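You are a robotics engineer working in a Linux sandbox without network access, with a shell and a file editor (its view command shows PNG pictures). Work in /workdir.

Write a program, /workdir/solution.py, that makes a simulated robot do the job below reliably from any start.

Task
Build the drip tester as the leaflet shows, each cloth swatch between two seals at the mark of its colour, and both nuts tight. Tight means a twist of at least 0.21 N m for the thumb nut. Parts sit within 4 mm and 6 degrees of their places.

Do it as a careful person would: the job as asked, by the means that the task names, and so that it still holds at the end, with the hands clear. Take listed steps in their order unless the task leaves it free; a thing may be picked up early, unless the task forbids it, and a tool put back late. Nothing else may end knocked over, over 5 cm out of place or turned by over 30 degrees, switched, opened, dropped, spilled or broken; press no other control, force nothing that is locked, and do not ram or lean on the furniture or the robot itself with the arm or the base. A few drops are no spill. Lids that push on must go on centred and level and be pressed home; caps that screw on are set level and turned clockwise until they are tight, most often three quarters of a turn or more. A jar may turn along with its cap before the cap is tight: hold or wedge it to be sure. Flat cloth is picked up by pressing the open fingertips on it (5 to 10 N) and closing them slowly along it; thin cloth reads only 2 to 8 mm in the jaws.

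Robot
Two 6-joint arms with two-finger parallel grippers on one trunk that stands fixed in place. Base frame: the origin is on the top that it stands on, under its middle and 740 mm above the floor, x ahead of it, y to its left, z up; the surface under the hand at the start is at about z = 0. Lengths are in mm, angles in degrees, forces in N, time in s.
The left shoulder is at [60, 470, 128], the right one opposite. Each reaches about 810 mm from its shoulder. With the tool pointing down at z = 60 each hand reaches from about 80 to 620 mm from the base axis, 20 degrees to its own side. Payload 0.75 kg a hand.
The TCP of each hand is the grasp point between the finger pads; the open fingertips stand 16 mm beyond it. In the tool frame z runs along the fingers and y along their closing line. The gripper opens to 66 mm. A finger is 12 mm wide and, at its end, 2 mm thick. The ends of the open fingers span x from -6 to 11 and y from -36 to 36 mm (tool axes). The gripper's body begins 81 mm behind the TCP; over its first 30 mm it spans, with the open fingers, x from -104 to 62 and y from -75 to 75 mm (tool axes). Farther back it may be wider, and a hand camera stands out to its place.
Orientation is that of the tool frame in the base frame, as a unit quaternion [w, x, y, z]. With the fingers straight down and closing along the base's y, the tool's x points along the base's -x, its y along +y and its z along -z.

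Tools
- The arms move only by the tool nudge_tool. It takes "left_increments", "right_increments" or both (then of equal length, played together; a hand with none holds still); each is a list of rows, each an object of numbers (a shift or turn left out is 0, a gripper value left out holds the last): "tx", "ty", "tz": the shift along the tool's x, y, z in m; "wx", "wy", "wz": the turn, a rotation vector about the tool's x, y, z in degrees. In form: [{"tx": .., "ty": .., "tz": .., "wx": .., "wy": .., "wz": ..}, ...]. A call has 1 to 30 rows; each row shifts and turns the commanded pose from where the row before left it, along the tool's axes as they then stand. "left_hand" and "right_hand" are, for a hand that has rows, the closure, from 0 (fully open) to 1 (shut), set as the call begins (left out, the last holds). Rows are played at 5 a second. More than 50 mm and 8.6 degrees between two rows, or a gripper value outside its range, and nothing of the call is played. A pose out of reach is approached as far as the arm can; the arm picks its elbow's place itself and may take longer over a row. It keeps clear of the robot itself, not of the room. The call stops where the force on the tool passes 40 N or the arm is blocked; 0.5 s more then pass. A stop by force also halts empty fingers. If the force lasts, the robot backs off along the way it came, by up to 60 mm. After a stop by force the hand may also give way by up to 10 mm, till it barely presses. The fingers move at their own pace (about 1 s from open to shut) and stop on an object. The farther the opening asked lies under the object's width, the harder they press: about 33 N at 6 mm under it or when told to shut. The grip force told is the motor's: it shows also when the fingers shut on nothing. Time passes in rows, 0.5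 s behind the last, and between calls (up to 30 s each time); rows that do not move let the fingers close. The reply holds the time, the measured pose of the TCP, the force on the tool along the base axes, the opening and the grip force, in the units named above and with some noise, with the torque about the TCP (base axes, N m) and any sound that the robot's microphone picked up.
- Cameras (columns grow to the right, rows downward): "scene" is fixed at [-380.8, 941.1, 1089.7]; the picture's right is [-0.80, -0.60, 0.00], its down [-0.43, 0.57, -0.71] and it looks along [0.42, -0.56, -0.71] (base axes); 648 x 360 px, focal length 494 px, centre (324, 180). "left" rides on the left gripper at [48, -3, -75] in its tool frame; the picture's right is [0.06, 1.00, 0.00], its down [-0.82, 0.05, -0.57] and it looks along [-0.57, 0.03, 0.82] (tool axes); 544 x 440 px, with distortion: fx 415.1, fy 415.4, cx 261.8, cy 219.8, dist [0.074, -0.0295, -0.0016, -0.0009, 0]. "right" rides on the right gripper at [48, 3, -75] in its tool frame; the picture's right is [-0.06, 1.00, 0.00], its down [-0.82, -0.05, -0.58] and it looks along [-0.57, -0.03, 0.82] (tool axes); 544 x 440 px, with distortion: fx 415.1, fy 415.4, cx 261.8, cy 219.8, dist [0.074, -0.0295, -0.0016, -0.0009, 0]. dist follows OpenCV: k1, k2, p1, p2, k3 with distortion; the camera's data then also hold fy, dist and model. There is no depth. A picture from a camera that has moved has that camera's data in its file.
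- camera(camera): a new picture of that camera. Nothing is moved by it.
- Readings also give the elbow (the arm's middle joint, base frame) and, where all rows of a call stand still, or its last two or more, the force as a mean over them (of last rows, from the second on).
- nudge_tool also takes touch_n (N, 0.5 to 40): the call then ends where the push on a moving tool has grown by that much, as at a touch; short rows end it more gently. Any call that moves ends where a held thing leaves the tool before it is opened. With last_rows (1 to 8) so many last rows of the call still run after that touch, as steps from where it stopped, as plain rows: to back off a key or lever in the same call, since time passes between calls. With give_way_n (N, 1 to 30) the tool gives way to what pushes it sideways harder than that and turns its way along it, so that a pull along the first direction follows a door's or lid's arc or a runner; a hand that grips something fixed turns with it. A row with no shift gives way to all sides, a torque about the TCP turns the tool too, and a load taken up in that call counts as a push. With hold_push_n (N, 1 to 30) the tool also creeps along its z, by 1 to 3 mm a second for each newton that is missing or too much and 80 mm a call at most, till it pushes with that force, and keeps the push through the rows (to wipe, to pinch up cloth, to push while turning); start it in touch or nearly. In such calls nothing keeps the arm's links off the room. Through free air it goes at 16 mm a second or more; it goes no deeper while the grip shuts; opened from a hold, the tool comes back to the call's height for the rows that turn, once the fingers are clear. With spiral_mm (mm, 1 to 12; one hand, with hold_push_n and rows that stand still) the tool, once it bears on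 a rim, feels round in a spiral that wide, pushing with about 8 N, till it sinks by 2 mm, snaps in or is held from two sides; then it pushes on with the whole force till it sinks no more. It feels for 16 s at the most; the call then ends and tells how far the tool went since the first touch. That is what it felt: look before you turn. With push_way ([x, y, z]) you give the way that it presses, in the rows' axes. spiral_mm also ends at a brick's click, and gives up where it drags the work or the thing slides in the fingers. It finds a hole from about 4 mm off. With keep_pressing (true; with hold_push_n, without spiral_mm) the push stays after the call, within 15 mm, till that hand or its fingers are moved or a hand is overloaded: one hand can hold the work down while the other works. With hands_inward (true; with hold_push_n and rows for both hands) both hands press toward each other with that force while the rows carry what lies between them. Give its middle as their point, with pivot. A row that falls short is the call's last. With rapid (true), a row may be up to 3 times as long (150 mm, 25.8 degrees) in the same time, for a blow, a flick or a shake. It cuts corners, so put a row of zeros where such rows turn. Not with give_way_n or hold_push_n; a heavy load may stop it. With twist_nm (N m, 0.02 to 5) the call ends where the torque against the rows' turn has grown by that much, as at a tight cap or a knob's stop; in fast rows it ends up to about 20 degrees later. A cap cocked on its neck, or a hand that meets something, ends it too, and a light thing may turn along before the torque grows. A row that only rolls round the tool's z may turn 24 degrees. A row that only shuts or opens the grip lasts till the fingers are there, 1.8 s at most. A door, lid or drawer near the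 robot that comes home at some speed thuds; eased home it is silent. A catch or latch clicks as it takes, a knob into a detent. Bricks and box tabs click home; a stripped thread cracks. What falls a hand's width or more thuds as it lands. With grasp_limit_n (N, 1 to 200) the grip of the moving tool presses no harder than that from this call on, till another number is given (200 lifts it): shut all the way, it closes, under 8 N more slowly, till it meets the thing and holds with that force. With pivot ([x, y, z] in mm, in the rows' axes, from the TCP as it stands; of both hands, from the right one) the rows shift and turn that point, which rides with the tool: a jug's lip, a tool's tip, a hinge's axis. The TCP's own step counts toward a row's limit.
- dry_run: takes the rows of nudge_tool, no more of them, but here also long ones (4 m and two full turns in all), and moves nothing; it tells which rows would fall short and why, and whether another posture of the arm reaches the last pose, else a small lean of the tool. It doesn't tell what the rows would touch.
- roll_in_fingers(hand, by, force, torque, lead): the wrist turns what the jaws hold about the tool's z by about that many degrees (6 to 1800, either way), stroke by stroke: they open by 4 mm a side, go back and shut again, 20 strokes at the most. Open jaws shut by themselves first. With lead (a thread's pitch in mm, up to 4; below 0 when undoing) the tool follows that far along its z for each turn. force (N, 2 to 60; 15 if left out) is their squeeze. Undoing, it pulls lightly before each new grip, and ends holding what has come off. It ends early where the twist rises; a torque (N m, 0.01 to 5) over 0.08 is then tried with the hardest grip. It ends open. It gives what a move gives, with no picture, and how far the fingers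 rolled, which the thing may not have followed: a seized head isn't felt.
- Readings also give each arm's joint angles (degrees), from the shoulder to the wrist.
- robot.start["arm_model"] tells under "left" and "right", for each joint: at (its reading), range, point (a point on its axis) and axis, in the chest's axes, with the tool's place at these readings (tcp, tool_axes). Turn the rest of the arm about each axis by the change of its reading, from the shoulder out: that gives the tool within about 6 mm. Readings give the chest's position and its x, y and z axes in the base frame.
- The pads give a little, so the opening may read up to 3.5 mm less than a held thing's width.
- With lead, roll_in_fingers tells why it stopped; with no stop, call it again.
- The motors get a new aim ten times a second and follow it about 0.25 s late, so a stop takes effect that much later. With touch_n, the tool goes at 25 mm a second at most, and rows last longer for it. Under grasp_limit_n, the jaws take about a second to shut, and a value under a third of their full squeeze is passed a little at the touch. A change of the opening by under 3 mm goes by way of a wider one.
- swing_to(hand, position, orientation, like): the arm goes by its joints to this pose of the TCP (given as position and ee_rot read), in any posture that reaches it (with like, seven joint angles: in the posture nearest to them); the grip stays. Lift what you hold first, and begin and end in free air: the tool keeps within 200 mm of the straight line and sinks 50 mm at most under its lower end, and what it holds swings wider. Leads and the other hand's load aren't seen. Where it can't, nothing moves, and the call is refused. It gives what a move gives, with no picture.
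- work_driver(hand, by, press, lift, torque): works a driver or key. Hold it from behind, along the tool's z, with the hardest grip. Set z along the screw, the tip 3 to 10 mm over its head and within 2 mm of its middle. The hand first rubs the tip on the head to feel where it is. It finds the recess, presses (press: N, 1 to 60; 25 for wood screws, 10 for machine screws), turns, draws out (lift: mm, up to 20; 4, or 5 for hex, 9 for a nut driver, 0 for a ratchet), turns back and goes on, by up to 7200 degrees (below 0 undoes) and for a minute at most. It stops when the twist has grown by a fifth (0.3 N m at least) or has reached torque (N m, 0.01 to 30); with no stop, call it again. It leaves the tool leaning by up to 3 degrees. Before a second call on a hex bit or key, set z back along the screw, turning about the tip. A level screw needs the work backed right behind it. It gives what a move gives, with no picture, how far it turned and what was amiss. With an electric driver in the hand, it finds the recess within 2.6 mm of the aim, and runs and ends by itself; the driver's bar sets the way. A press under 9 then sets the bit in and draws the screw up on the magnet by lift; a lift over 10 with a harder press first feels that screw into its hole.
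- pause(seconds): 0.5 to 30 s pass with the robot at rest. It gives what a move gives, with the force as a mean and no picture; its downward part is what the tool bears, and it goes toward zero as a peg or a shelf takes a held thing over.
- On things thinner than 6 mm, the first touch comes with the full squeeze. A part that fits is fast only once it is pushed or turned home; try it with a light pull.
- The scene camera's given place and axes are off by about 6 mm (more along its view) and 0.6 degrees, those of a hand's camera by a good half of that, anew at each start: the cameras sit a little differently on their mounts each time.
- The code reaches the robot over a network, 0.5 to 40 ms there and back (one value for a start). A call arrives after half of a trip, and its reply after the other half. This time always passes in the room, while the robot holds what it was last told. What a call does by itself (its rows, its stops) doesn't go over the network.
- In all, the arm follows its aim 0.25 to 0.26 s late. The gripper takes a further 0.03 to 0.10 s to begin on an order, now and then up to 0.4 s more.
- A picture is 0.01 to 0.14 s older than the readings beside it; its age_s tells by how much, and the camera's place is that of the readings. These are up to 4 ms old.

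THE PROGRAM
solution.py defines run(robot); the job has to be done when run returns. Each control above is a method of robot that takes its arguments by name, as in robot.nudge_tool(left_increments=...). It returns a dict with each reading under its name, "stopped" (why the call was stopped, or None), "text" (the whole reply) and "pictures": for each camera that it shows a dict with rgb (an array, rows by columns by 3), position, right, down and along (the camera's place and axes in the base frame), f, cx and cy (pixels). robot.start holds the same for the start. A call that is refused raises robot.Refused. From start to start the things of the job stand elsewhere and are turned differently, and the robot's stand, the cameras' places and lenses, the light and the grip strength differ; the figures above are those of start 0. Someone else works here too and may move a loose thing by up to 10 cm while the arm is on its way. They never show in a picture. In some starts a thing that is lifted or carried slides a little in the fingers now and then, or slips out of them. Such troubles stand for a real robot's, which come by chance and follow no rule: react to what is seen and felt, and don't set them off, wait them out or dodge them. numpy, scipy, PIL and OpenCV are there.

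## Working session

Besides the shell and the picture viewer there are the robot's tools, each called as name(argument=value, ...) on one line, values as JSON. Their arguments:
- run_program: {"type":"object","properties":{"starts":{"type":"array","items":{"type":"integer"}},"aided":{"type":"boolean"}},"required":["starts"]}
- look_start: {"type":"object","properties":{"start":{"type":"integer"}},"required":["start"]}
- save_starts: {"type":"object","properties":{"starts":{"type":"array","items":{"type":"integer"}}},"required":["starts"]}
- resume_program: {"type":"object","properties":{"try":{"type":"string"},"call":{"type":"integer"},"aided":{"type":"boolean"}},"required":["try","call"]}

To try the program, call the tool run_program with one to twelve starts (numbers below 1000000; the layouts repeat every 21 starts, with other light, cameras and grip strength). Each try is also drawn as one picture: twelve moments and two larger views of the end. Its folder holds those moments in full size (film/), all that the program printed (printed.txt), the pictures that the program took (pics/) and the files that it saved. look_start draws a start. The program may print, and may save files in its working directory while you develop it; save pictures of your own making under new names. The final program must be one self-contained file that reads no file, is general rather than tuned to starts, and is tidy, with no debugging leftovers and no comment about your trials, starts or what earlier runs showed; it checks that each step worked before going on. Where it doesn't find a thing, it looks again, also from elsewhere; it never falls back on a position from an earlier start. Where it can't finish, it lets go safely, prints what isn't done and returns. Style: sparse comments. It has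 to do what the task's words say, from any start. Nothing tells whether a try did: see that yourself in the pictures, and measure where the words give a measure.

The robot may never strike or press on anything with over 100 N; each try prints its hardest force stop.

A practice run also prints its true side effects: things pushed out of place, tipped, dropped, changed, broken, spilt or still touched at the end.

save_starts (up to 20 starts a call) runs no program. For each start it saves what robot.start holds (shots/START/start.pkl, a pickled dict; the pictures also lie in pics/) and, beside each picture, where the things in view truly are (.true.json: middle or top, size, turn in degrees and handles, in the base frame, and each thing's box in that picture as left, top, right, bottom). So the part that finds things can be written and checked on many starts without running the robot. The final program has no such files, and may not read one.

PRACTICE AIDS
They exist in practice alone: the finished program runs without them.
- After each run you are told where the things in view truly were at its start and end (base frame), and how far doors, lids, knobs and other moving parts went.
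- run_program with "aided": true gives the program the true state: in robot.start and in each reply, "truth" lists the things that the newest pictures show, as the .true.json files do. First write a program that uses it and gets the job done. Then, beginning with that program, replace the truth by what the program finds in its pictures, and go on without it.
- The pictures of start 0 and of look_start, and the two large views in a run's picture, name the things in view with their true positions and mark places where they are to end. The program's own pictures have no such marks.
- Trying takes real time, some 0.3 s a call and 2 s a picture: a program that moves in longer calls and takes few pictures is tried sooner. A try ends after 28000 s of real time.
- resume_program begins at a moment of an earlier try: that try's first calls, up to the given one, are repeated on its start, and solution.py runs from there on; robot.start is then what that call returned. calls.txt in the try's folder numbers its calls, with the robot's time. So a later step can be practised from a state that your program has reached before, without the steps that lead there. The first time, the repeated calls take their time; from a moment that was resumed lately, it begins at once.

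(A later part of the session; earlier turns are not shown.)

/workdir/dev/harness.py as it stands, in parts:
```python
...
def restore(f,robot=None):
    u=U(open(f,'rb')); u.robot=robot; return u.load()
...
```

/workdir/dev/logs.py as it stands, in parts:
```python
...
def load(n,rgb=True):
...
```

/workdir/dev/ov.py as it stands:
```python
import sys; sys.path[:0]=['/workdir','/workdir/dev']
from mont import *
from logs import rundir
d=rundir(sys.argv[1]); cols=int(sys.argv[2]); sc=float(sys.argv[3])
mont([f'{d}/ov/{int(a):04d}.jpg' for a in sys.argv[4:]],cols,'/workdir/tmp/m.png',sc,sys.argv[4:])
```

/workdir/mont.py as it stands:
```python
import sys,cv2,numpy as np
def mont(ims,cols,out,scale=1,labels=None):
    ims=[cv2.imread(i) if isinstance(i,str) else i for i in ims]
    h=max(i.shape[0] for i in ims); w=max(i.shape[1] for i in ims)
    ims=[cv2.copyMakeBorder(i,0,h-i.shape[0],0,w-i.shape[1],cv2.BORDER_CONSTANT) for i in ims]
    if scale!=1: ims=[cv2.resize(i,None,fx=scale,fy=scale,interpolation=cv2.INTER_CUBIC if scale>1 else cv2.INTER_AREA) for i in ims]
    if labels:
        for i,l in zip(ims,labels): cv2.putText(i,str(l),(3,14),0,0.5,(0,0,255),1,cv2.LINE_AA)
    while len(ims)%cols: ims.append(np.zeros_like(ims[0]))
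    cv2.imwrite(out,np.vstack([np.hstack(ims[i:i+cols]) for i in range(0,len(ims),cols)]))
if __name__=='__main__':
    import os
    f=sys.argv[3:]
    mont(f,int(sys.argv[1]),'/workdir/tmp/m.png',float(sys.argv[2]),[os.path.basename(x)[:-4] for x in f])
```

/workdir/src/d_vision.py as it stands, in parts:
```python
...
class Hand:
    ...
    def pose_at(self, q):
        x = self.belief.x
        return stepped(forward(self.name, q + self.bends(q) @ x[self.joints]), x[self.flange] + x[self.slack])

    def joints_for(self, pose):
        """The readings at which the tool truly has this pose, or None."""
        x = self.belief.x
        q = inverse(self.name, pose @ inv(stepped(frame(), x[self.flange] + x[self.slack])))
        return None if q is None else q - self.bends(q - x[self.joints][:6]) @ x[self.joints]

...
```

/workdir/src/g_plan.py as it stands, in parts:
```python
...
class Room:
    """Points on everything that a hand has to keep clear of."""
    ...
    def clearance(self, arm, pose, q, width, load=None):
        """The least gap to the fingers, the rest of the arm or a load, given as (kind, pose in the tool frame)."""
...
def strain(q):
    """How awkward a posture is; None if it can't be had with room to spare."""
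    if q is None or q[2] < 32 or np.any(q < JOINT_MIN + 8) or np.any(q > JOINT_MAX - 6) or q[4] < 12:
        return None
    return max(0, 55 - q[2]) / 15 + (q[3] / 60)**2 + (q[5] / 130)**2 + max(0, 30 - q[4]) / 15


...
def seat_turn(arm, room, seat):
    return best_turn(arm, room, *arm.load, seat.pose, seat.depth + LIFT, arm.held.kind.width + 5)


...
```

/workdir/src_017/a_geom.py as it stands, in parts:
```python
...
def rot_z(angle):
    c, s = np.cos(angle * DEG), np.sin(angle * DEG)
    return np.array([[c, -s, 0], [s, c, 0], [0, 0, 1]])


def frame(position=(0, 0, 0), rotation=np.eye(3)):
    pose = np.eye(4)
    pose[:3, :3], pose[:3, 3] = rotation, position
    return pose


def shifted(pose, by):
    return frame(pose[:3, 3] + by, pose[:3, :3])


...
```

```bash
cd /workdir && awk '$1>=385 && $1<=470' runs/018_start46/trace.txt | cut -c1-170 | head -75
```

```text
 385   r to [ 292.7 -148.1  123.3] miss [-0.1 -0.6  0.1  0.1 -0.4  0.2] F [-0.  2.  1.]
 386   look base:0.87 whit:0.96 seal:0.53 blue:0.73 oran:0.86 held [-0.1  -0.04 -0.76 -0.03  0.42  0.01] B [ 292. -109.]
 387   r to [ 292.8 -148.   116.2] miss [ 0.6  1.1  0.2  0.1 -0.2  0.4] F [-1.  0.  1.]
 388   r to [ 292.8 -148.   116.2] miss [0.4 0.8 0.7 0.1 0.1 0.1] F [-1. -0.  0.]
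 388   homed [0.34 0.81 0.71 0.14 0.1  0.07]
 389   r to [ 292.8 -148.   104.2] miss [-0.3  0.8 -0.6 -0.1 -0.   0. ] F [-0.  0.  0.]
 389   rise [0.75 0.31 4.35] 3.6999999999999993
 390   r to [ 292.8 -148.    97.5] miss [-0.1  0.1 -3.  -0.2  0.1  0.1] F [-1. -2.  8.]
 390   deep [0.11 0.09 0.05]
 390  release
 392   jaws 50 -> 49.6 
 393   r to [ 293.4 -156.3  140.1] miss [-0.6  0.4 -1.4 -0.2  0.1  0.2] F [ 0. -0. -2.]
 394   look base:0.91 whit:1.00 blue:0.75 oran:0.70  B [ 292. -109.]
 394   SEATED [ 0.5  0.1 -0.1 -0.   0.  -0. ] 0.7027027027027027
 396 MOVE t=393 real=812 seal [209. 429.  -0.] tip 0 left cost 2.6 tilt 10 turn 75 -> white plate [-40.   0.  26.]
 396  pick
 396  park
 397   r to [ 360. -470.  260.] miss [ 2.1  0.2 -0.9 -0.   0.1  0.2] F [ 1.  1. -1.]
 398 TROUBLE the left arm was stopped: out of reach
 398  recover
 399   jaws 65.7 -> 64.9 
 405 MOVE t=402 real=833 seal [209. 429.  -0.] tip 0 left cost 2.6 tilt 10 turn 210 -> white plate [-40.   0.  26.]
 405  pick
 408   l to [214.9 432.9  57.3] miss [ 4.1 -3.1  4.5 -0.2 -0.6 -0.4] F [-0.  1.  1.]
 409   look seal:1.00  B [ 291.9 -109.1]
 410 TROUBLE the left arm was stopped: out of reach
 410  recover
 411   jaws 66.1 -> 65.3 
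 426 MOVE t=414 real=875 seal [209. 429.  -0.] tip 0 left cost 2.7 tilt 10 turn 120 -> white plate [-40.   0.  26.]
 426  pick
 429   l to [212.3 422.6  57.3] miss [ 0.7  0.3  1.6  0.2 -0.5  0.5] F [ 0. -1.  2.]
 430   look seal:1.00  B [ 291.9 -109.1]
 431 TROUBLE the left arm was stopped: out of reach
 431  recover
 432   jaws 65.6 -> 65.2 
 433 MOVE t=427 real=893 seal [209. 429.  -0.] tip 0 left cost 2.8 tilt 10 turn 225 -> white plate [-40.   0.  26.]
 433  pick
 436 TROUBLE the left arm was stopped: out of reach
 436  recover
 437   jaws 65.2 -> 63.9 
 440 MOVE t=439 real=914 seal [209. 429.  -0.] tip 0 left cost 3.2 tilt 10 turn 90 -> white plate [-40.   0.  26.]
 440  pick
 443 TROUBLE the left arm was stopped: out of reach
 443  recover
 444   jaws 65.5 -> 65.2 
 444 MOVE t=449 real=926 seal [209. 429.  -0.] tip 0 left cost 3.6 tilt 20 turn 105 -> white plate [-40.   0.  26.]
 444  pick
 446   l to [213.  412.1  58.7] miss [ 1.6 -0.8  1.3 -0.3 -0.5  0.5] F [ 0. -0.  1.]
 447   look seal:1.00  B [ 291.9 -109.1]
 448 TROUBLE the left arm was stopped: out of reach
 448  recover
 449   jaws 65.1 -> 64.3 
 452 MOVE t=455 real=944 seal [209. 429.  -0.] tip 0 left cost 3.8 tilt 10 turn 345 -> white plate [-40.   0.  26.]
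 452  pick
 454   l to [201.7 430.5  57.3] miss [ 1.  -0.1  2.3 -0.3 -0.5 -0.6] F [-0.  1.  1.]
 455   look seal:0.94  B [ 291.9 -109. ]
 456   l to [205.5 429.3  35.7] miss [ 1.3  0.2  1.7 -0.3 -0.7 -0.1] F [ 1. -2.  0.]
 457   look seal:0.88  B [ 291.9 -109. ]
 458   l to [206.5 429.   29.8] miss [ 1.5  0.1  1.7 -0.3 -0.9 -0.1] F [ 1. -0.  1.]
 459   l to [206.5 429.   29.8] miss [-0.5  0.6 -0.7  0.1  0.5 -0. ] F [ 1. -0. -0.]
 460 TROUBLE the left arm was stopped: out of reach
 460  recover
 461   jaws 65.3 -> 65.2 
 462   l to [197.8 431.   69.5] miss [ 0.3  1.1  1.3  0.2 -0.1  0.4] F [-0.  0. -1.]
```

```bash
cd /workdir && awk '$1>=418 && $1<=428 || $1>=570 && $1<=640' runs/018_start51/trace.txt | cut -c1-170 | head -75
```

```text
 418   r to [ 186.1 -190.7  128.9] miss [ 0.9 -0.3  0.  -0.2 -0.  -0.3] F [-0.  1.  1.]
 419   tight True 0.26 -30.31892350296073 28.7 [ 2.12 -0.09 19.66]
 420   jaws 42 -> 41.8 
 421   r to [ 186.4 -191.3  162.8] miss [-0.   1.1  2.  -0.   0.  -0.2] F [ 0.  0. -1.]
 422   look base:0.71 teal:0.58 nut:0.87  B [212.1 -89.7]
 422   SEATED [-0.2 -0.1  0.1 -0.  -0.1  0. ] 0.8703703703703703
 422 MOVE t=555 real=1179 nut [ 193. -554.   -0.] tip 0 right cost 0.9 tilt 0 turn 300 -> base [-106.6    0.   108.4]
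 422  pick
 424   r to [ 192.8 -554.1   61.5] miss [ 1.4 -0.4  1.3 -0.3 -0.2  0.1] F [-0.  0.  1.]
 425   look nut:0.86  B [212.  -89.7]
 426 TROUBLE the right arm was stopped: out of reach
 426  recover
 427   jaws 51.8 -> 51.8 
 428   r to [ 191.3 -554.8   94.1] miss [ 1.5 -2.   2.8 -0.2  0.1  0.2] F [-1.  0. -1.]
 428 MOVE t=567 real=1195 nut [ 192. -554.   -0.] tip 0 right cost 2.0 tilt 0 turn 315 -> base [-106.6    0.   108.4]
 428  pick
 570   l to [220.9 -49.4 279.9] miss [-0.2 -0.9 -2.3  0.3  0.3  0.2] F [ 2. -4.  1.]
 570   deep [-0.65  0.25 -0.69]
 570  release
 572   jaws 58 -> 57.7 
 573   l to [213.5 -22.5 326.7] miss [-1.2 -0.3  0.1 -0.   0.4  0.1] F [-0.  0. -2.]
 574   look base:0.51 yoke:0.67 funn:0.74 tube:0.50 nut:0.60  B [211.9 -90.2]
 574   SEATED [ 0.2 -0.7 -0.4  0.1 -0.2 -0. ] 0.7368421052631579
 574 MOVE t=797 real=1712 funnel [134. 220.  -2.] tip 2 right cost 3.7 tilt 40 turn 90 -> yoke [40.   0.   1.5]
 574  pick
 574  park
 575   l to [360. 470. 260.] miss [ 2.   0.7 -4.2 -0.2  0.3 -0.3] F [ 2. -1.  1.]
 576   r to [126.6 182.6 102.9] miss [ 5.9 -1.8 -3.3 -0.2 -0.  -0.5] F [0. 1. 1.]
 577   look   B [211.9 -90.2]
 578   r to [129.5 190.   87.5] miss [ 0.   0.  -1.1  0.3 -0.3  0.1] F [-0.  1.  1.]
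 579   look funn:0.81  B [211.9 -90.2]
 580   r to [129.7 193.8  83.2] miss [-0.4  0.2 -0.1  0.2 -0.4  0.2] F [-1. -3.  0.]
 581   r to [133.  211.5  62.1] miss [ 1.1  2.   0.8  0.4 -0.3  0.1] F [ 0. -5. -1.]
 582   r to [133.  211.5  62.1] miss [ 1.2 -0.4 -0.7 -0.3 -0.2 -0.1] F [ 0. -4. -1.]
 583   jaws 0 -> 50.6 
 584   r to [132.8 211.8  87.7] miss [-0.3 -0.4  7.   0.6 -0.3  0.3] F [-1.  0. -2.]
 584  place
 584 TROUBLE no free way
 584  recover
 584  put_down
 584  place
 584 TROUBLE no free way
 584  recover
 584  put_down
 594  place
 595   r to [235.4 138.7  86.6] miss [ 1.3  2.6  6.6  1.2 -0.3 -0.3] F [-1. -5. -1.]
 596   look funn:0.65 held [-0.54 -0.04 -0.59  0.09 -0.2  -0.07] B [211.9 -90.2]
 597   r to [235.4 138.7  71.8] miss [ 0.9 -0.3 -0.3 -0.2 -0.2 -0.1] F [0. 1. 1.]
 598   look funn:0.70 held [-0.48 -0.06 -0.67  0.06 -0.11 -0.06] B [211.9 -90.2]
 599   r to [235.5 138.8  64.8] miss [ 1.9 -1.7 -3.7 -0.5 -0.5 -0.4] F [1. 2. 1.]
 600   r to [235.5 138.8  64.8] miss [ 1.   0.7  2.3  0.3 -0.3 -0.1] F [-1. -4.  0.]
 600   homed [ 1.33  1.01  2.32  0.29 -0.33 -0.06]
 601   r to [235.5 138.8  57.8] miss [ 0.2 -1.2 -4.6 -0.3  0.  -0.2] F [ 0. -1.  4.]
 601   rise [-0.14  1.52  1.58] -3
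 601  release
 603   jaws 58 -> 57.8 
 604   r to [200.4 131.  108.8] miss [ 2.6 -1.8 -1.7 -0.7 -0.2 -0.1] F [ 0.  6. -0.]
 605   look   B [211.8 -90.3]
 605   SEATED [ 1.5  2.2  0.   0.  -0.  -0. ] 0.9245283018867925
 605 MOVE t=842 real=1766 funnel [241. 142.   0.] tip 0 right cost 4.9 tilt 40 turn 15 -> yoke [40.   0.   1.5]
 605  pick
 606   r to [202.1 131.7 103.7] miss [ 1.6 -0.8  0.1 -0.  -0.1 -0.3] F [-0.  1.  1.]
 607   look   B [211.8 -90.3]
 608   r to [215.6 135.3  86.8] miss [ 0.9 -0.3  1.4  0.1 -0.3 -0.1] F [-1. -4. -0.]
 609   look funn:0.80  B [211.8 -90.3]
 610   r to [219.2 136.3  82.2] miss [-0.1  0.1  4.4  0.2 -0.2  0. ] F [-0.  2.  1.]
 611   r to [219.2 136.3  82.2] miss [-0.4 -2.  -2.7 -0.5  0.  -0.3] F [1. 6. 1.]
 612   r to [219.2 136.3  82.2] miss [ 0.   0.2  1.9  0.1 -0.  -0.2] F [ 1.  0. -0.]
 613   r to [236.5 140.9  61. ] miss [-0.4  0.4 -0.5  0.3 -0.2  0. ] F [-1. -5.  0.]
 614   jaws 0 -> 50.6 
 615   r to [237.4 143.6  87.1] miss [ 0.9  2.   4.2  0.3 -0.4  0.2] F [ 0.  0. -2.]
 615  place
 615 TROUBLE no free way
 615  recover
 615  put_down
```

View /workdir/tmp/m1.png

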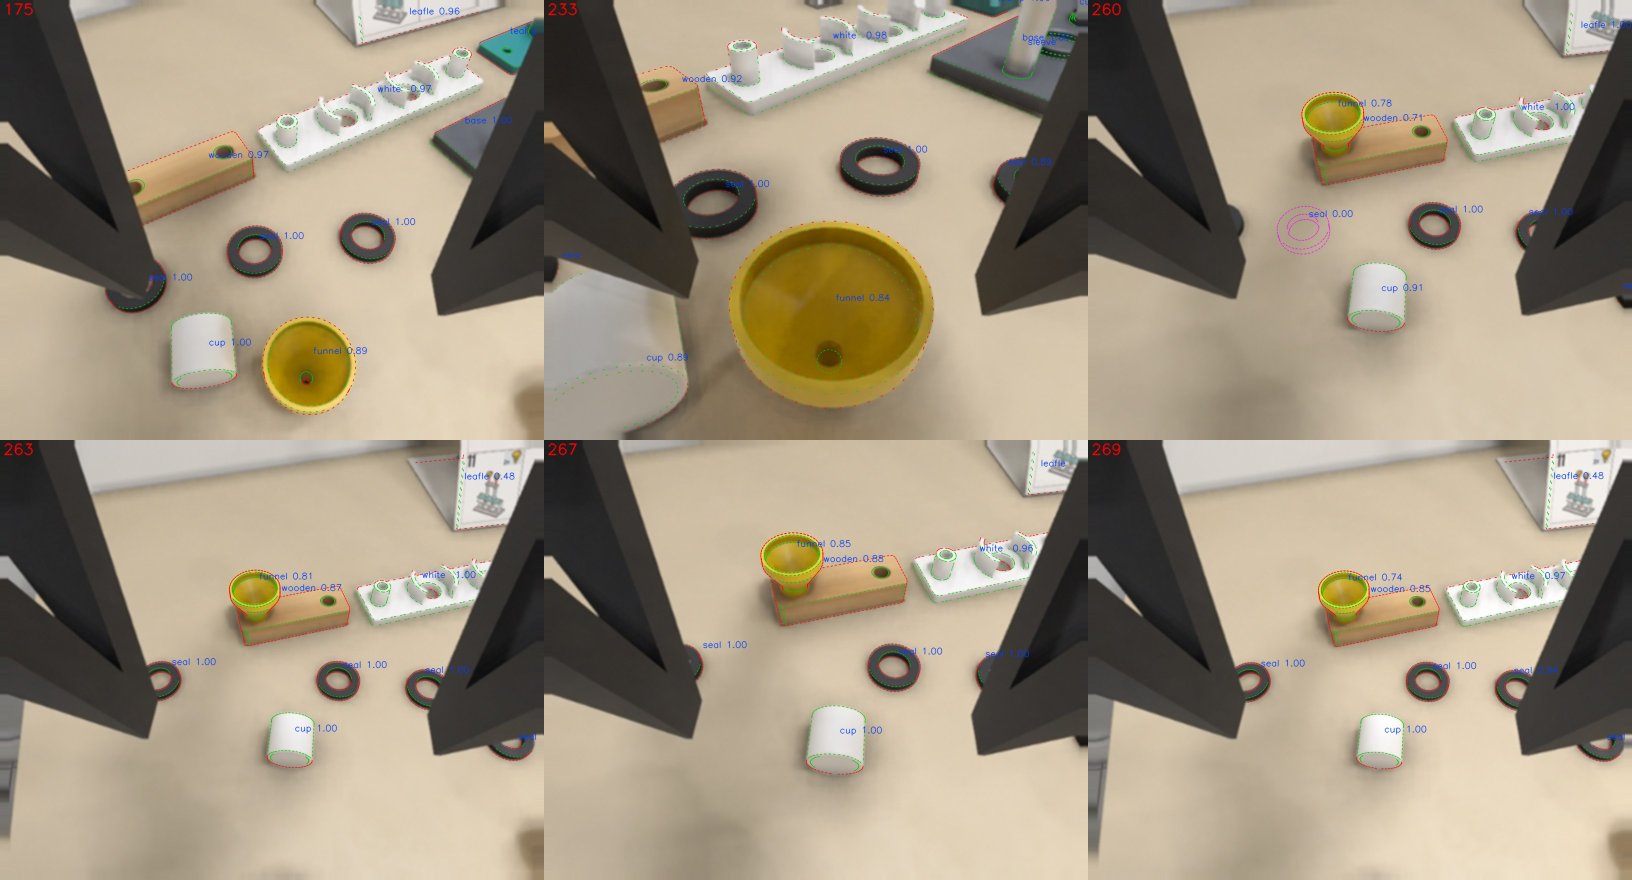

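```bash
cd /workdir && cat dev/logs.py dev/rec.py; cat > dev/tx.py <<'E'
from lib import *
L=load(sys.argv[1]); want=set(map(int,sys.argv[2:]))
for k,n,kw,r,dt in L:
    if k in want:
        rows=kw.get('left_increments') or kw.get('right_increments') or []
        print(k,n,len(rows),{a:b for a,b in kw.items() if 'incre' not in a}); print('   ',' | '.join(l for l in r['text'].split('\n') if not any(l.startswith(p) for p in('left_','right_','chest','clock')))[:600], r.get('left_position'),r.get('left_joint angles'))
E
python dev/tx.py 18_46 395 396 398 404 405 410 431 436 443 448 460
```

```text
import pickle,glob,cv2,os
def rundir(n):
    n=str(n).split("_"); return glob.glob(f"/workdir/runs/{int(n[0]):03d}_start"+(n[1] if len(n)>1 else "*"))[0]
def load(n,rgb=True):
    d=rundir(n); out=[]
    with open(d+'/log.pkl','rb') as f:
        while True:
            try: out.append(pickle.load(f))
            except EOFError: break
    files=sorted(glob.glob(d+'/pics/*.png'),key=lambda f:int(os.path.basename(f).split('_')[0]))
    first=int(os.path.basename(files[0]).split('_')[0])
    st=[f for f in files if int(os.path.basename(f).split('_')[0])==first]; rest=files[len(st):]
    for k,name,kw,r,dt in out:
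        for c,p in (r.get('pictures') or {}).items():
            f=[x for x in st if x.endswith(c+'.png')][0] if k==0 else (rest.pop(0) if rest else None)
            p['file']=f
            if rgb and f: p['rgb']=cv2.imread(f)[:,:,::-1].copy()
    return out
import pickle as _pk, time as _tm
class Rec:
    def __init__(s,robot):
        s.r=robot; s.start=robot.start; s.Refused=robot.Refused; s.f=open('log.pkl','wb'); s.n=0; s.clock=0; s.deadline=_tm.time()+3000; s.w('start',{},robot.start,0)
    def w(s,name,kw,r,dt):
        r=dict(r); s.clock=r.get("clock",s.clock)
        if r.get('pictures'): r['pictures']={k:{a:b for a,b in v.items() if a!='rgb'} for k,v in r['pictures'].items()}
        _pk.dump((s.n,name,kw,r,dt),s.f); s.f.flush(); s.n+=1
    def __getattr__(s,name):
        def f(**kw):
            t=_tm.time()
            if t>s.deadline: raise SystemExit
            try: r=getattr(s.r,name)(**kw)
            except s.Refused as e:
                s.w(name,kw,{'refused':str(e)},0); raise
            s.w(name,kw,r,_tm.time()-t); return r
        return f
395 dry_run 5 {}
    left hand would fall short: row 4, 5 (row 4: the arm would meet the robot's body; short by 8.0 mm and 2.0 degrees; no clear posture reaches the last pose from here) None None
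396 dry_run 5 {}
    left hand would fall short: row 4, 5 (row 4: the arm would meet the robot's body; short by 19.0 mm and 6.0 degrees; no clear posture reaches the last pose from here) None None
398 nudge_tool 16 {'left_hand': 0.1578947368421053}
    left hand out of reach, approached as far as the arm can: row 13 (row 13: the arm would meet the robot's body; short by 6.0 mm and 0.0 degrees) | left joints allow a turn about the tool's z of: [280.0, -60.0] [202.7, 417.9, 94.1] [30.6, -32.2, 0.0, 146.3, -8.4, 70.5, 111.7]
404 dry_run 5 {}
    left hand would fall short: row 1, 2, 3, 4, 5 (row 1: the arm would meet the robot's body; short by 8.0 mm and 5.0 degrees; no clear posture reaches the last pose from here) None None
405 dry_run 5 {}
    left hand would fall short: row 5 (row 5: the arm would meet the robot's body; short by 27.0 mm and 9.0 degrees; no clear posture reaches the last pose from here) None None
410 nudge_tool 5 {}
    left hand out of reach, approached as far as the arm can: row 1 (row 1: the arm would meet the robot's body; short by 3.0 mm and 0.0 degrees) | left joints allow a turn about the tool's z of: [30.0, 0.0] [203.2, 433.9, 52.0] [4.1, -22.2, 0.0, 149.4, 8.3, 63.3, -146.3]
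431 nudge_tool 5 {}
    left hand out of reach, approached as far as the arm can: row 2 (row 2: the arm would meet the robot's body; short by 11.0 mm and 1.0 degrees) | left joints allow a turn about the tool's z of: [0.0, -20.0] | stops so far: 1 [203.4, 421.8, 54.1] [23.3, -21.9, 0.0, 148.3, -4.0, 63.4, 148.7]
436 nudge_tool 12 {'left_hand': 0.1578947368421053}
    left hand out of reach, approached as far as the arm can: row 11 (row 11: the arm would meet the robot's body; short by 4.0 mm and 0.0 degrees) | left joints allow a turn about the tool's z of: [40.0, 0.0] | stops so far: 2 [209.1, 427.7, 62.0] [3.4, -24.4, 0.0, 148.6, 10.7, 64.1, -133.1]
443 nudge_tool 7 {'left_hand': 0.1578947368421053}
    left hand out of reach, approached as far as the arm can: row 5 (row 5: the arm would meet the robot's body; short by 18.0 mm and 0.0 degrees) | left joints allow a turn about the tool's z of: [10.0, -50.0] | stops so far: 2 [200.2, 420.9, 85.6] [28.3, -30.0, 0.0, 146.8, -7.0, 69.9, 124.6]
448 nudge_tool 5 {}
    left hand out of reach, approached as far as the arm can: row 2 (row 2: the arm would meet the robot's body; short by 10.0 mm and 0.0 degrees) | left joints allow a turn about the tool's z of: [0.0, -20.0] | stops so far: 3 [203.1, 413.9, 56.3] [35.1, -15.8, 0.0, 145.0, -11.3, 68.7, 149.1]
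460 nudge_tool 5 {}
    left hand out of reach, approached as far as the arm can: row 2 (row 2: the arm would meet the robot's body; short by 4.0 mm and 0.0 degrees) | left joints allow a turn about the tool's z of: [0.0, 0.0] | stops so far: 4 [199.4, 428.0, 24.4] [15.7, -33.9, 0.0, 162.8, 1.2, 42.5, 4.2]
```

```bash
cd /workdir && python dev/ov.py 18_49 3 0.5 360 369 478 480 483 485 && cp tmp/m.png tmp/m1.png; python - <<'E'
import cv2,numpy as np
a=[cv2.imread(f'/workdir/runs/018_start44/ov/{k:04d}.jpg') for k in (175,260,267)]
c=[a[0][580:820,290:530],a[1][480:720,340:580+0],a[2][480:720,460:700]]
c[1]=a[1][480:720,460:700]
cv2.imwrite('/workdir/tmp/m2.png',cv2.resize(np.hstack(c),None,fx=2,fy=2,interpolation=cv2.INTER_CUBIC))
E
```

```text
(no output)
```

View /workdir/tmp/m1.png

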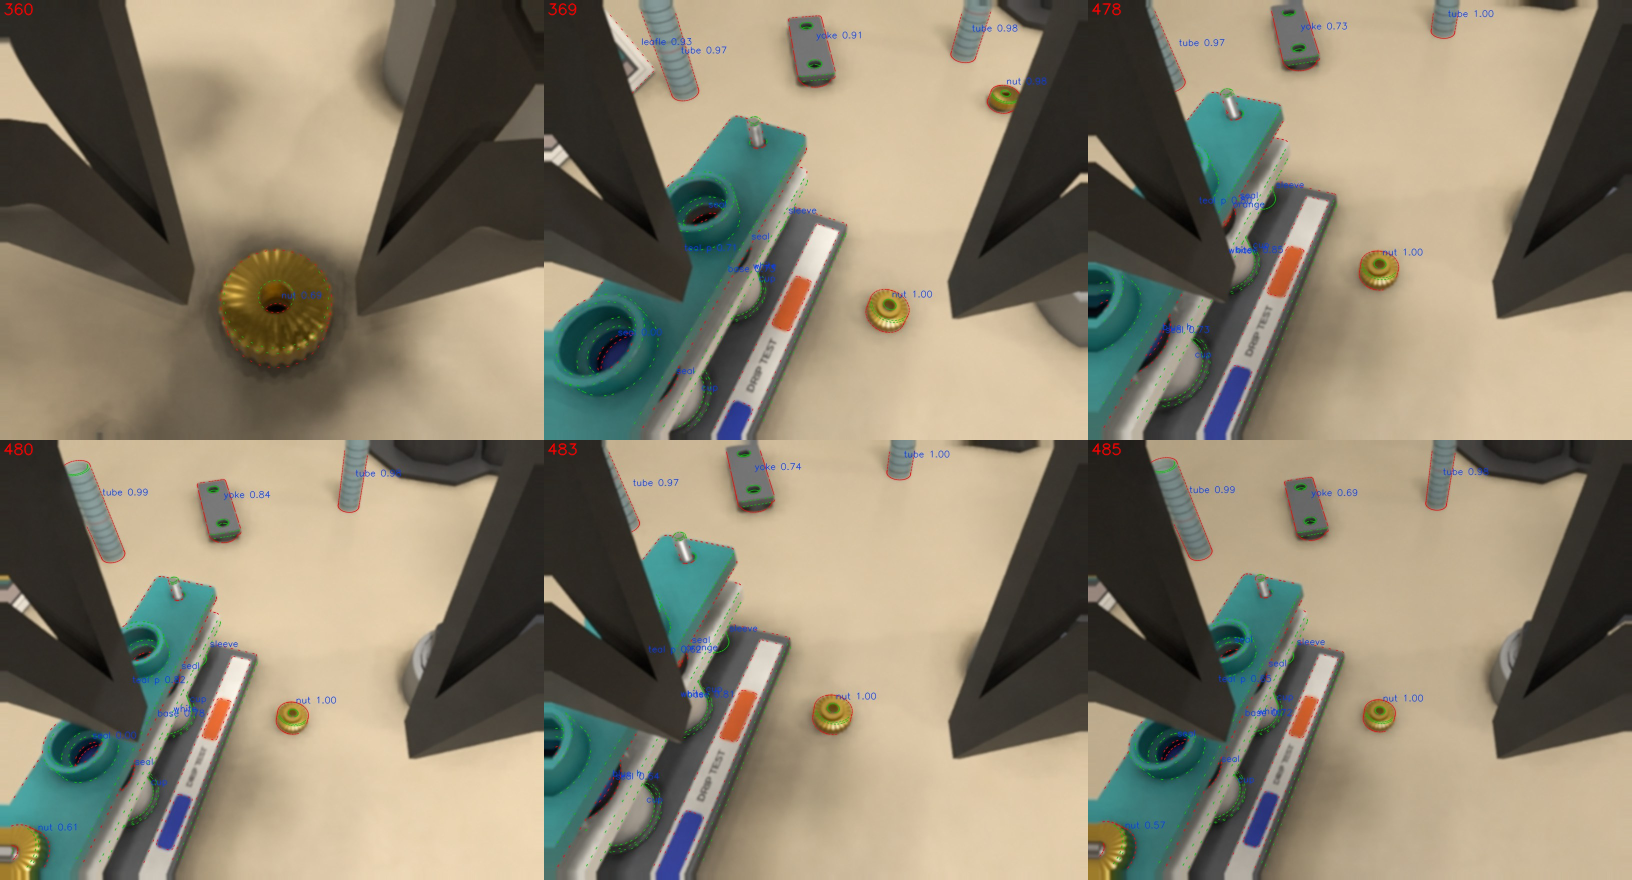

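View /workdir/tmp/m2.png

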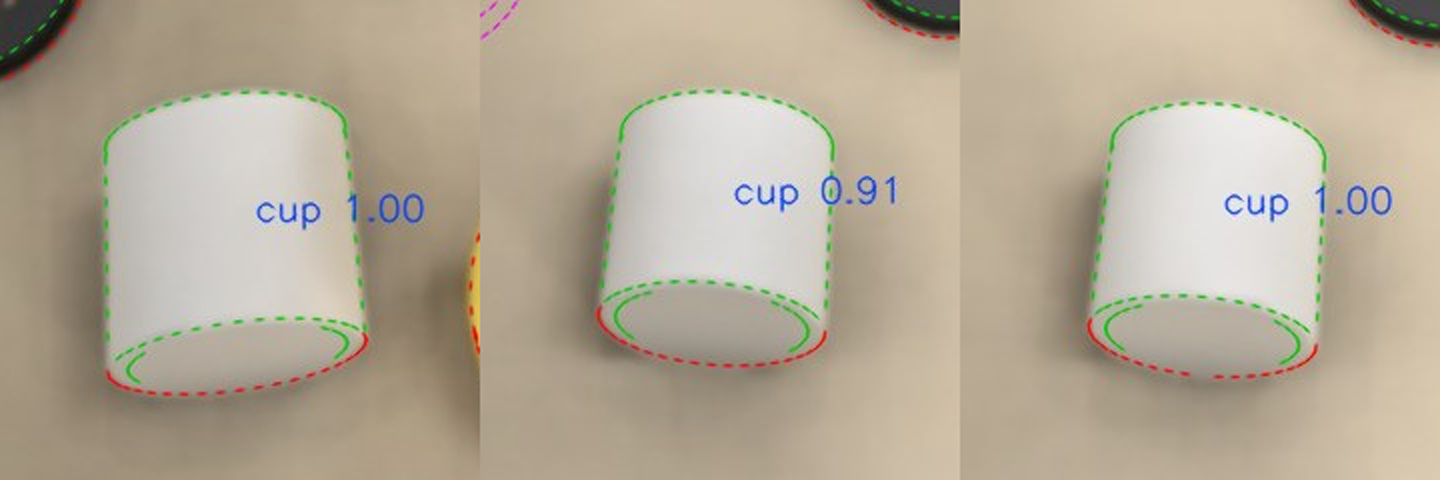

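```bash
cd /workdir && ls runs/018_start50/ov | awk -F. '$1>=255 && $1<=280 || $1>=420 && $1<=455' | tr '\n' ' '; grep -E "tube" runs/018_start50/trace.txt | awk '$1<460' | cut -c1-200 | head -30; ls runs/018_start43/ov | awk -F. '$1>=590 && $1<=720' | tr '\n' ' '; awk '$1>=590' runs/018_start43/trace.txt | grep -E "MOVE|SEATED" | cut -c1-160 | head -20
```

```text
0256.jpg 0262.jpg 0264.jpg 0272.jpg 0274.jpg 0276.jpg 0426.jpg 0429.jpg 0431.jpg 0438.jpg 0440.jpg 0446.jpg 0450.jpg 0453.jpg  208   look yoke:0.33 tube:0.00? oran:0.98  B [274.6 107.9]
 272   FOUND tube [(array([267., -79.,   0.]), 'tip 0', '0.64'), (array([266., -41.,  96.]), 'tip 1', '0.71')]
 282   look base:0.86 whit:1.00 tube:0.09 seal:0.94 seal:0.75 blue:0.57 held [-0.15  0.11 -0.64 -0.04  0.67  0.01] B [274.5 108. ]
 422 MOVE t=540 real=1188 tube [265. -39.  97.] tip 3 right cost 0.2 tilt 10 turn 90 -> table [ 280. -160.    0.]
 426   look base:0.80 teal:0.91 tube:0.00? nut:0.58  B [274.8 107.8]
 426 TROUBLE the tube is not where it was
 427 MOVE t=555 real=1206 tube [267. -79.   0.] tip 0 right cost 2.7 tilt 30 turn 75 -> table [ 320. -200.    0.]
 438   look base:1.00 tube:0.96 held [-0.11 -0.04 -0.52 -0.46 -0.27  0.27] B [274.6 108. ]
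 440   look base:1.00 tube:0.73 held [ 0.09 -0.04 -0.2  -0.46  0.3   0.29] B [274.6 108. ]
 450   FOUND tube [(array([ 320., -199.,    0.]), 'tip 0', '0.11'), (array([ 240., -235.,    0.]), 'tip 0', '0.90')]
 450   look base:0.84 whit:1.00 teal:0.98 tube:0.11  B [274.6 108. ]
0590.jpg 0600.jpg 0602.jpg 0605.jpg 0607.jpg  820 MOVE t=786 real=1789 tube [149. -87.  14.] tip 89 right cost 5.7 tilt 50 turn 179 -> table [100.  80.   0.]
 839   SEATED [-0.9  0.4  0.   0.   0.   0. ] 0.8333333333333334
 854 MOVE t=846 real=1852 tube [99. 80.  0.] tip 0 left cost 0.0 tilt 0 turn 285 -> teal plate [-40.   0.  10.]
 877   SEATED [-0.3 -0.6 -0.1  0.2 -0.1  0. ] 0.8620689655172413
 881 MOVE t=888 real=1911 tube [ 325. -128.   14.] tip 89 right cost 5.8 tilt 50 turn 359 -> table [120.  40.   0.]
 904   SEATED [-0.8  0.1  0.   0.   0.   0. ] 0.8421052631578947
 904 MOVE t=927 real=1948 tube [119.  40.   0.] tip 0 left cost 0.9 tilt 0 turn 285 -> teal plate [40.  0. 10.]
 932   SEATED [-0.2 -0.3 -0.3  0.5 -0.1 -0. ] 0.8452380952380952
 932 MOVE t=969 real=2010 yoke [ 565. -233.    0.] tip 0 right cost 5.5 tilt 40 turn 0 -> teal plate [  0.   0. 120.]
 960   SEATED [ 0.2  1.3  0.1  0.1 -0.1  0.1] 0.8955223880597015
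 962 MOVE t=1007 real=2066 funnel [223. 339.   0.] tip 1 left cost 0.1 tilt 20 turn 315 -> yoke [-40.    0.    1.5]
 989   SEATED [0.9 0.4 0.1 0.1 0.1 0. ] 0.7115384615384616
 989 MOVE t=1046 real=2126 funnel [419. 422.  10.] tip 1 left cost 0.1 tilt 20 turn 255 -> yoke [40.   0.   1.5]
1015   SEATED [ 0.2  0.4 -0.2  0.1 -0.1 -0. ] 0.8181818181818182
```

```bash
cd /workdir && python dev/ov.py 18_50 3 0.5 208 272 426 446 450 453 && cp tmp/m.png tmp/m1.png; python dev/ov.py 18_43 3 0.5 590 600 607; awk '$1>=596 && $1<=822' runs/018_start43/trace.txt | grep -vE "^ *[0-9]+   [lr] to" | cut -c1-160 | head -20
```

```text
 596 TROUBLE the tube slipped out of the fingers
 596  recover
 597   jaws 10.0 -> 10.1 
 597  examine
 600   look base:0.88 teal:0.95 nut:0.79 nut:0.61  B [279.2  91.7]
 600  examine
 602   look base:0.73 teal:0.72 funn:1.00 nut:0.54 nut:0.56  B [279.2  91.7]
 602  examine
 605   look base:0.81 teal:0.92 nut:0.71 nut:0.61  B [279.3  91.7]
 605  examine
 607   FOUND tube [(array([ 244., -161.,   17.]), 'tip 91', '0.98')]
 607   FOUND tube [(array([ 244., -161.,   17.]), 'tip 91', '0.98'), (array([ 325., -128.,   15.]), 'tip 89', '1.00')]
 607   look base:0.83 teal:1.00 nut:0.72  B [279.3  91.7]
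 820 MOVE t=786 real=1789 tube [149. -87.  14.] tip 89 right cost 5.7 tilt 50 turn 179 -> table [100.  80.   0.]
 820  pick
 822   look   B [279.3  91.7]
```

View /workdir/tmp/m1.png

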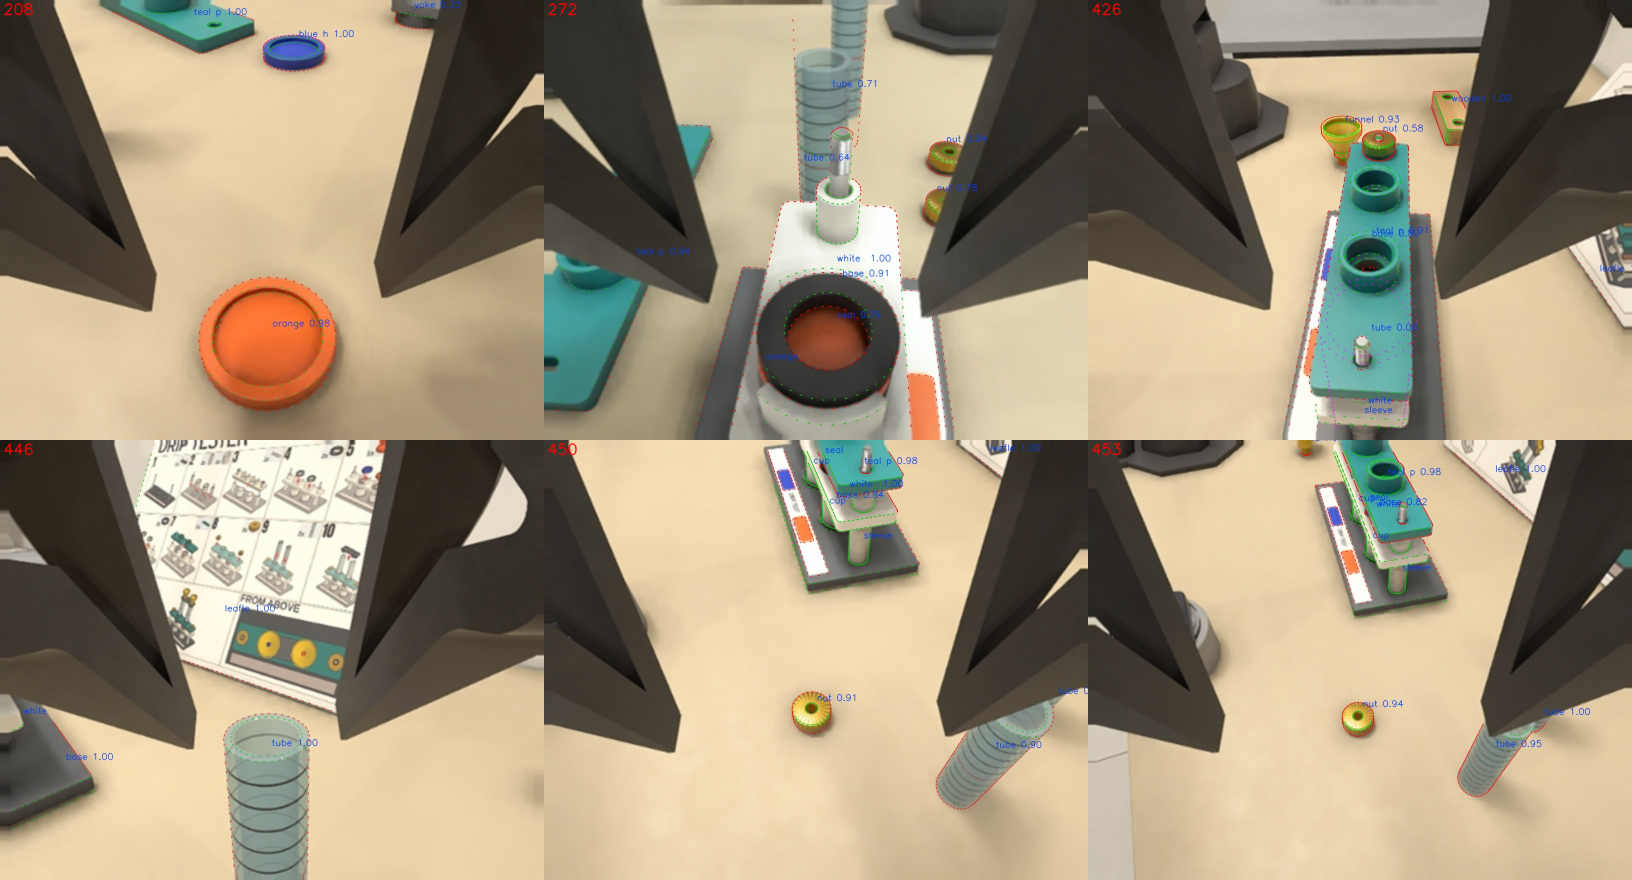

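View /workdir/tmp/m.png

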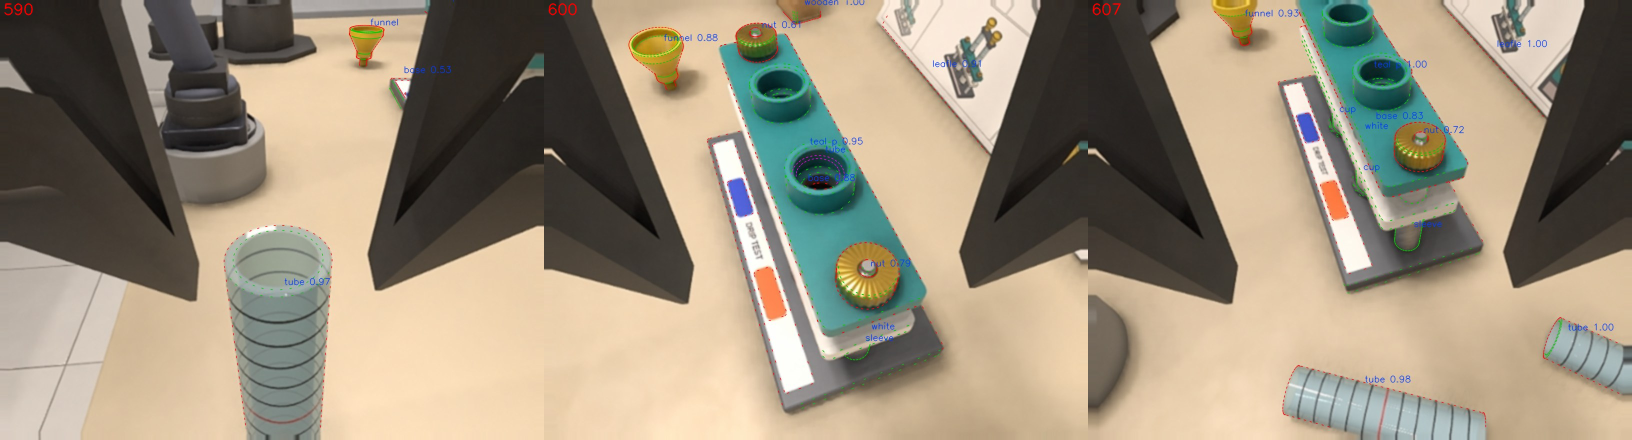

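```bash
cd /workdir && cat > dev/z.py <<'E'
# z.py scale half  run:call:x:y ...   (x,y in the rotated 544x440 picture)
from lib import *
sc,h=int(sys.argv[1]),int(sys.argv[2]); out=[]; C={}
for a in sys.argv[3:]:
    run,k,x,y=a.split(':'); L=C.setdefault(run,None) or load(run,False); C[run]=L
    p=list([r for n,_,_,r,_ in L if n==int(k)][0]['pictures'].values())[0]
    im=cv2.rotate(cv2.imread(p['file']),cv2.ROTATE_180); im=cv2.copyMakeBorder(im,h,h,h,h,0); x,y=int(x),int(y)
    out.append(cv2.resize(im[y:y+2*h,x:x+2*h],None,fx=sc,fy=sc,interpolation=cv2.INTER_CUBIC))
n=max(1,1650//(2*h*sc)); out+=[0*out[0]]*(-len(out)%n if len(out)>n else 0)
cv2.imwrite('/workdir/tmp/m.png',np.vstack([np.hstack(out[i:i+n]) for i in range(0,len(out),n)]))
E
python dev/z.py 5 40 18_49:369:343:310 18_49:478:291:270 18_49:483:288:274 18_48:87:453:330 18_48:91:438:310 18_48:95:120:338 18_48:97:205:360 18_43:600:212:42
```

```text
(no output)
```

View /workdir/tmp/m.png

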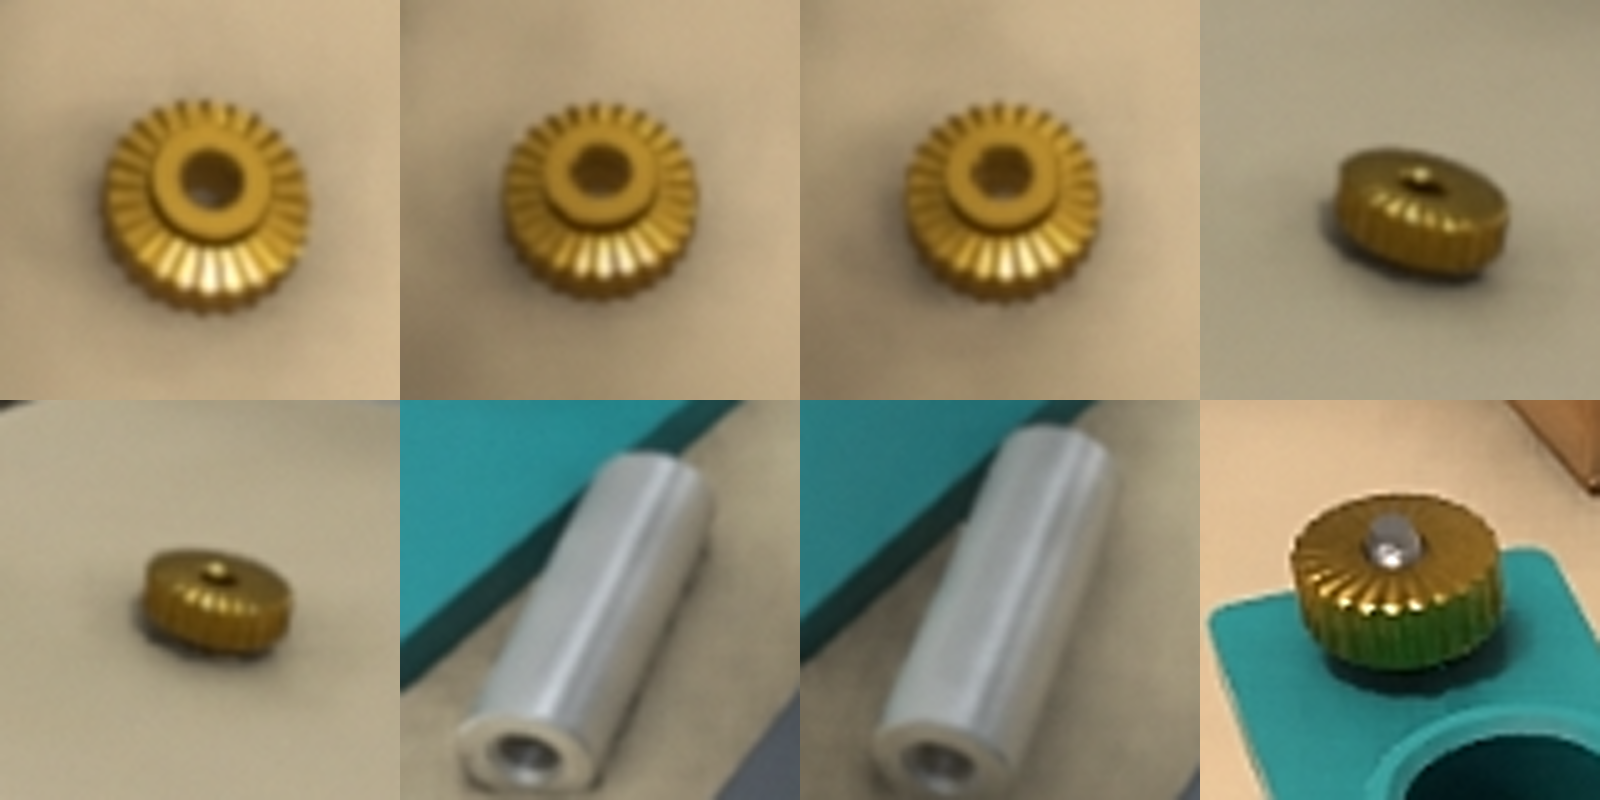

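```bash
cd /workdir && export OMP_NUM_THREADS=1 OPENBLAS_NUM_THREADS=1 && ls runs/018_start51/ck | tail -12 | tr '\n' ' '; cat > dev/r1.py <<'E'
from lib import *
import harness
job=harness.restore('/workdir/runs/018_start51/ck/0584.pkl'); Arm.allowed=lambda s,p: True
arm=job.arms[1]; seat=[s for s in job.steps[-1] if not s.done][0]; room=Room(job.world)
c,turn=seat_turn(arm,room,seat); thing=arm.held
pose=shifted(seat.pose @ frame(rotation=rot_z(turn)), (seat.depth+LIFT) * UP) @ inv(thing.pose) @ arm.pose
goal=arm.joints_for(pose); print(c,turn,pose[:3,3],arm.q,goal)
load=arm.load
def raised(q, height, pull):
    pose = arm.pose_at(q)
    outward = (pose[:3, 3] - SHOULDER[arm.name]) * [1, 1, 0]
    for share in np.linspace(min(pull, max(0, 1 - 230 / norm(outward))), 0.6, 12):
        found = arm.joints_for(shifted(pose, max(0, height - pose[2, 3]) * UP - share * outward))
        if strain(found) is not None: return found
    return q
def gap(a,b):
    count = int(np.abs(b - a) @ [9, 9, 7, 3, 3, 2] / 25) + 2
    return min(room.clearance(arm, arm.pose_at(q), q, arm.width, load) for q in np.linspace(a, b, count))
t=time.time()
for pull in (0,.2,.4):
  for h in (200,250,300,350,400):
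    up,over=raised(arm.q,h,pull),raised(goal,h,pull); print(pull,h,arm.pose_at(up)[:3,3].round(),arm.pose_at(over)[:3,3].round(),np.array([gap(arm.q,up),gap(up,over),gap(over,goal)]))
print(time.time()-t,len(room.cloud))
E
python dev/r1.py
```

```text
0503.pkl 0523.pkl 0549.pkl 0574.pkl 0584.pkl 0605.pkl 0615.pkl 0632.pkl 0638.pkl 0642.pkl 0646.pkl 0660.pkl 0.04045999325622338 75.0 [ 200.01 -133.83  322.  ] [83.35 47.58 51.91 -1.74 41.61  7.07] [ 69.02 -23.15 104.07  -3.29  59.84   9.4 ]
0 200 [129. 175. 200.] [ 200. -134.  322.] [ 19.05 -11.02  24.99]
0 250 [129. 175. 250.] [ 200. -134.  322.] [19.05 -4.8  24.99]
0 300 [125. 138. 300.] [ 200. -134.  322.] [19.05  0.07 24.99]
0 350 [121. 101. 350.] [ 200. -134.  350.] [ 2.91  2.91 24.99]
0 400 [117.  63. 400.] [ 200. -134.  400.] [-1.27  0.32 24.99]
0.2 200 [119.  76. 200.] [ 172. -201.  322.] [-1.29 -2.62 24.99]
0.2 250 [119.  76. 250.] [ 172. -201.  322.] [-1.25 -0.66 24.99]
0.2 300 [119.  76. 300.] [ 172. -201.  322.] [-1.07 -0.67 24.99]
0.2 350 [119.  76. 350.] [ 172. -201.  350.] [-1.3  -0.64 24.99]
0.2 400 [116.  51. 400.] [ 172. -201.  400.] [-1.49  1.35 24.99]
0.4 200 [104. -61. 200.] [ 148. -258.  322.] [-2.75  6.9  24.99]
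0.4 250 [104. -61. 250.] [ 148. -258.  322.] [-2.76 29.66 24.99]
0.4 300 [104. -61. 300.] [ 148. -258.  322.] [-2.86 28.49 24.99]
0.4 350 [104. -61. 350.] [ 148. -258.  350.] [-2.34 30.29 24.99]
0.4 400 [104. -61. 400.] [ 148. -258.  400.] [-2.79 31.84 24.99]
3.201028347015381 15600
```

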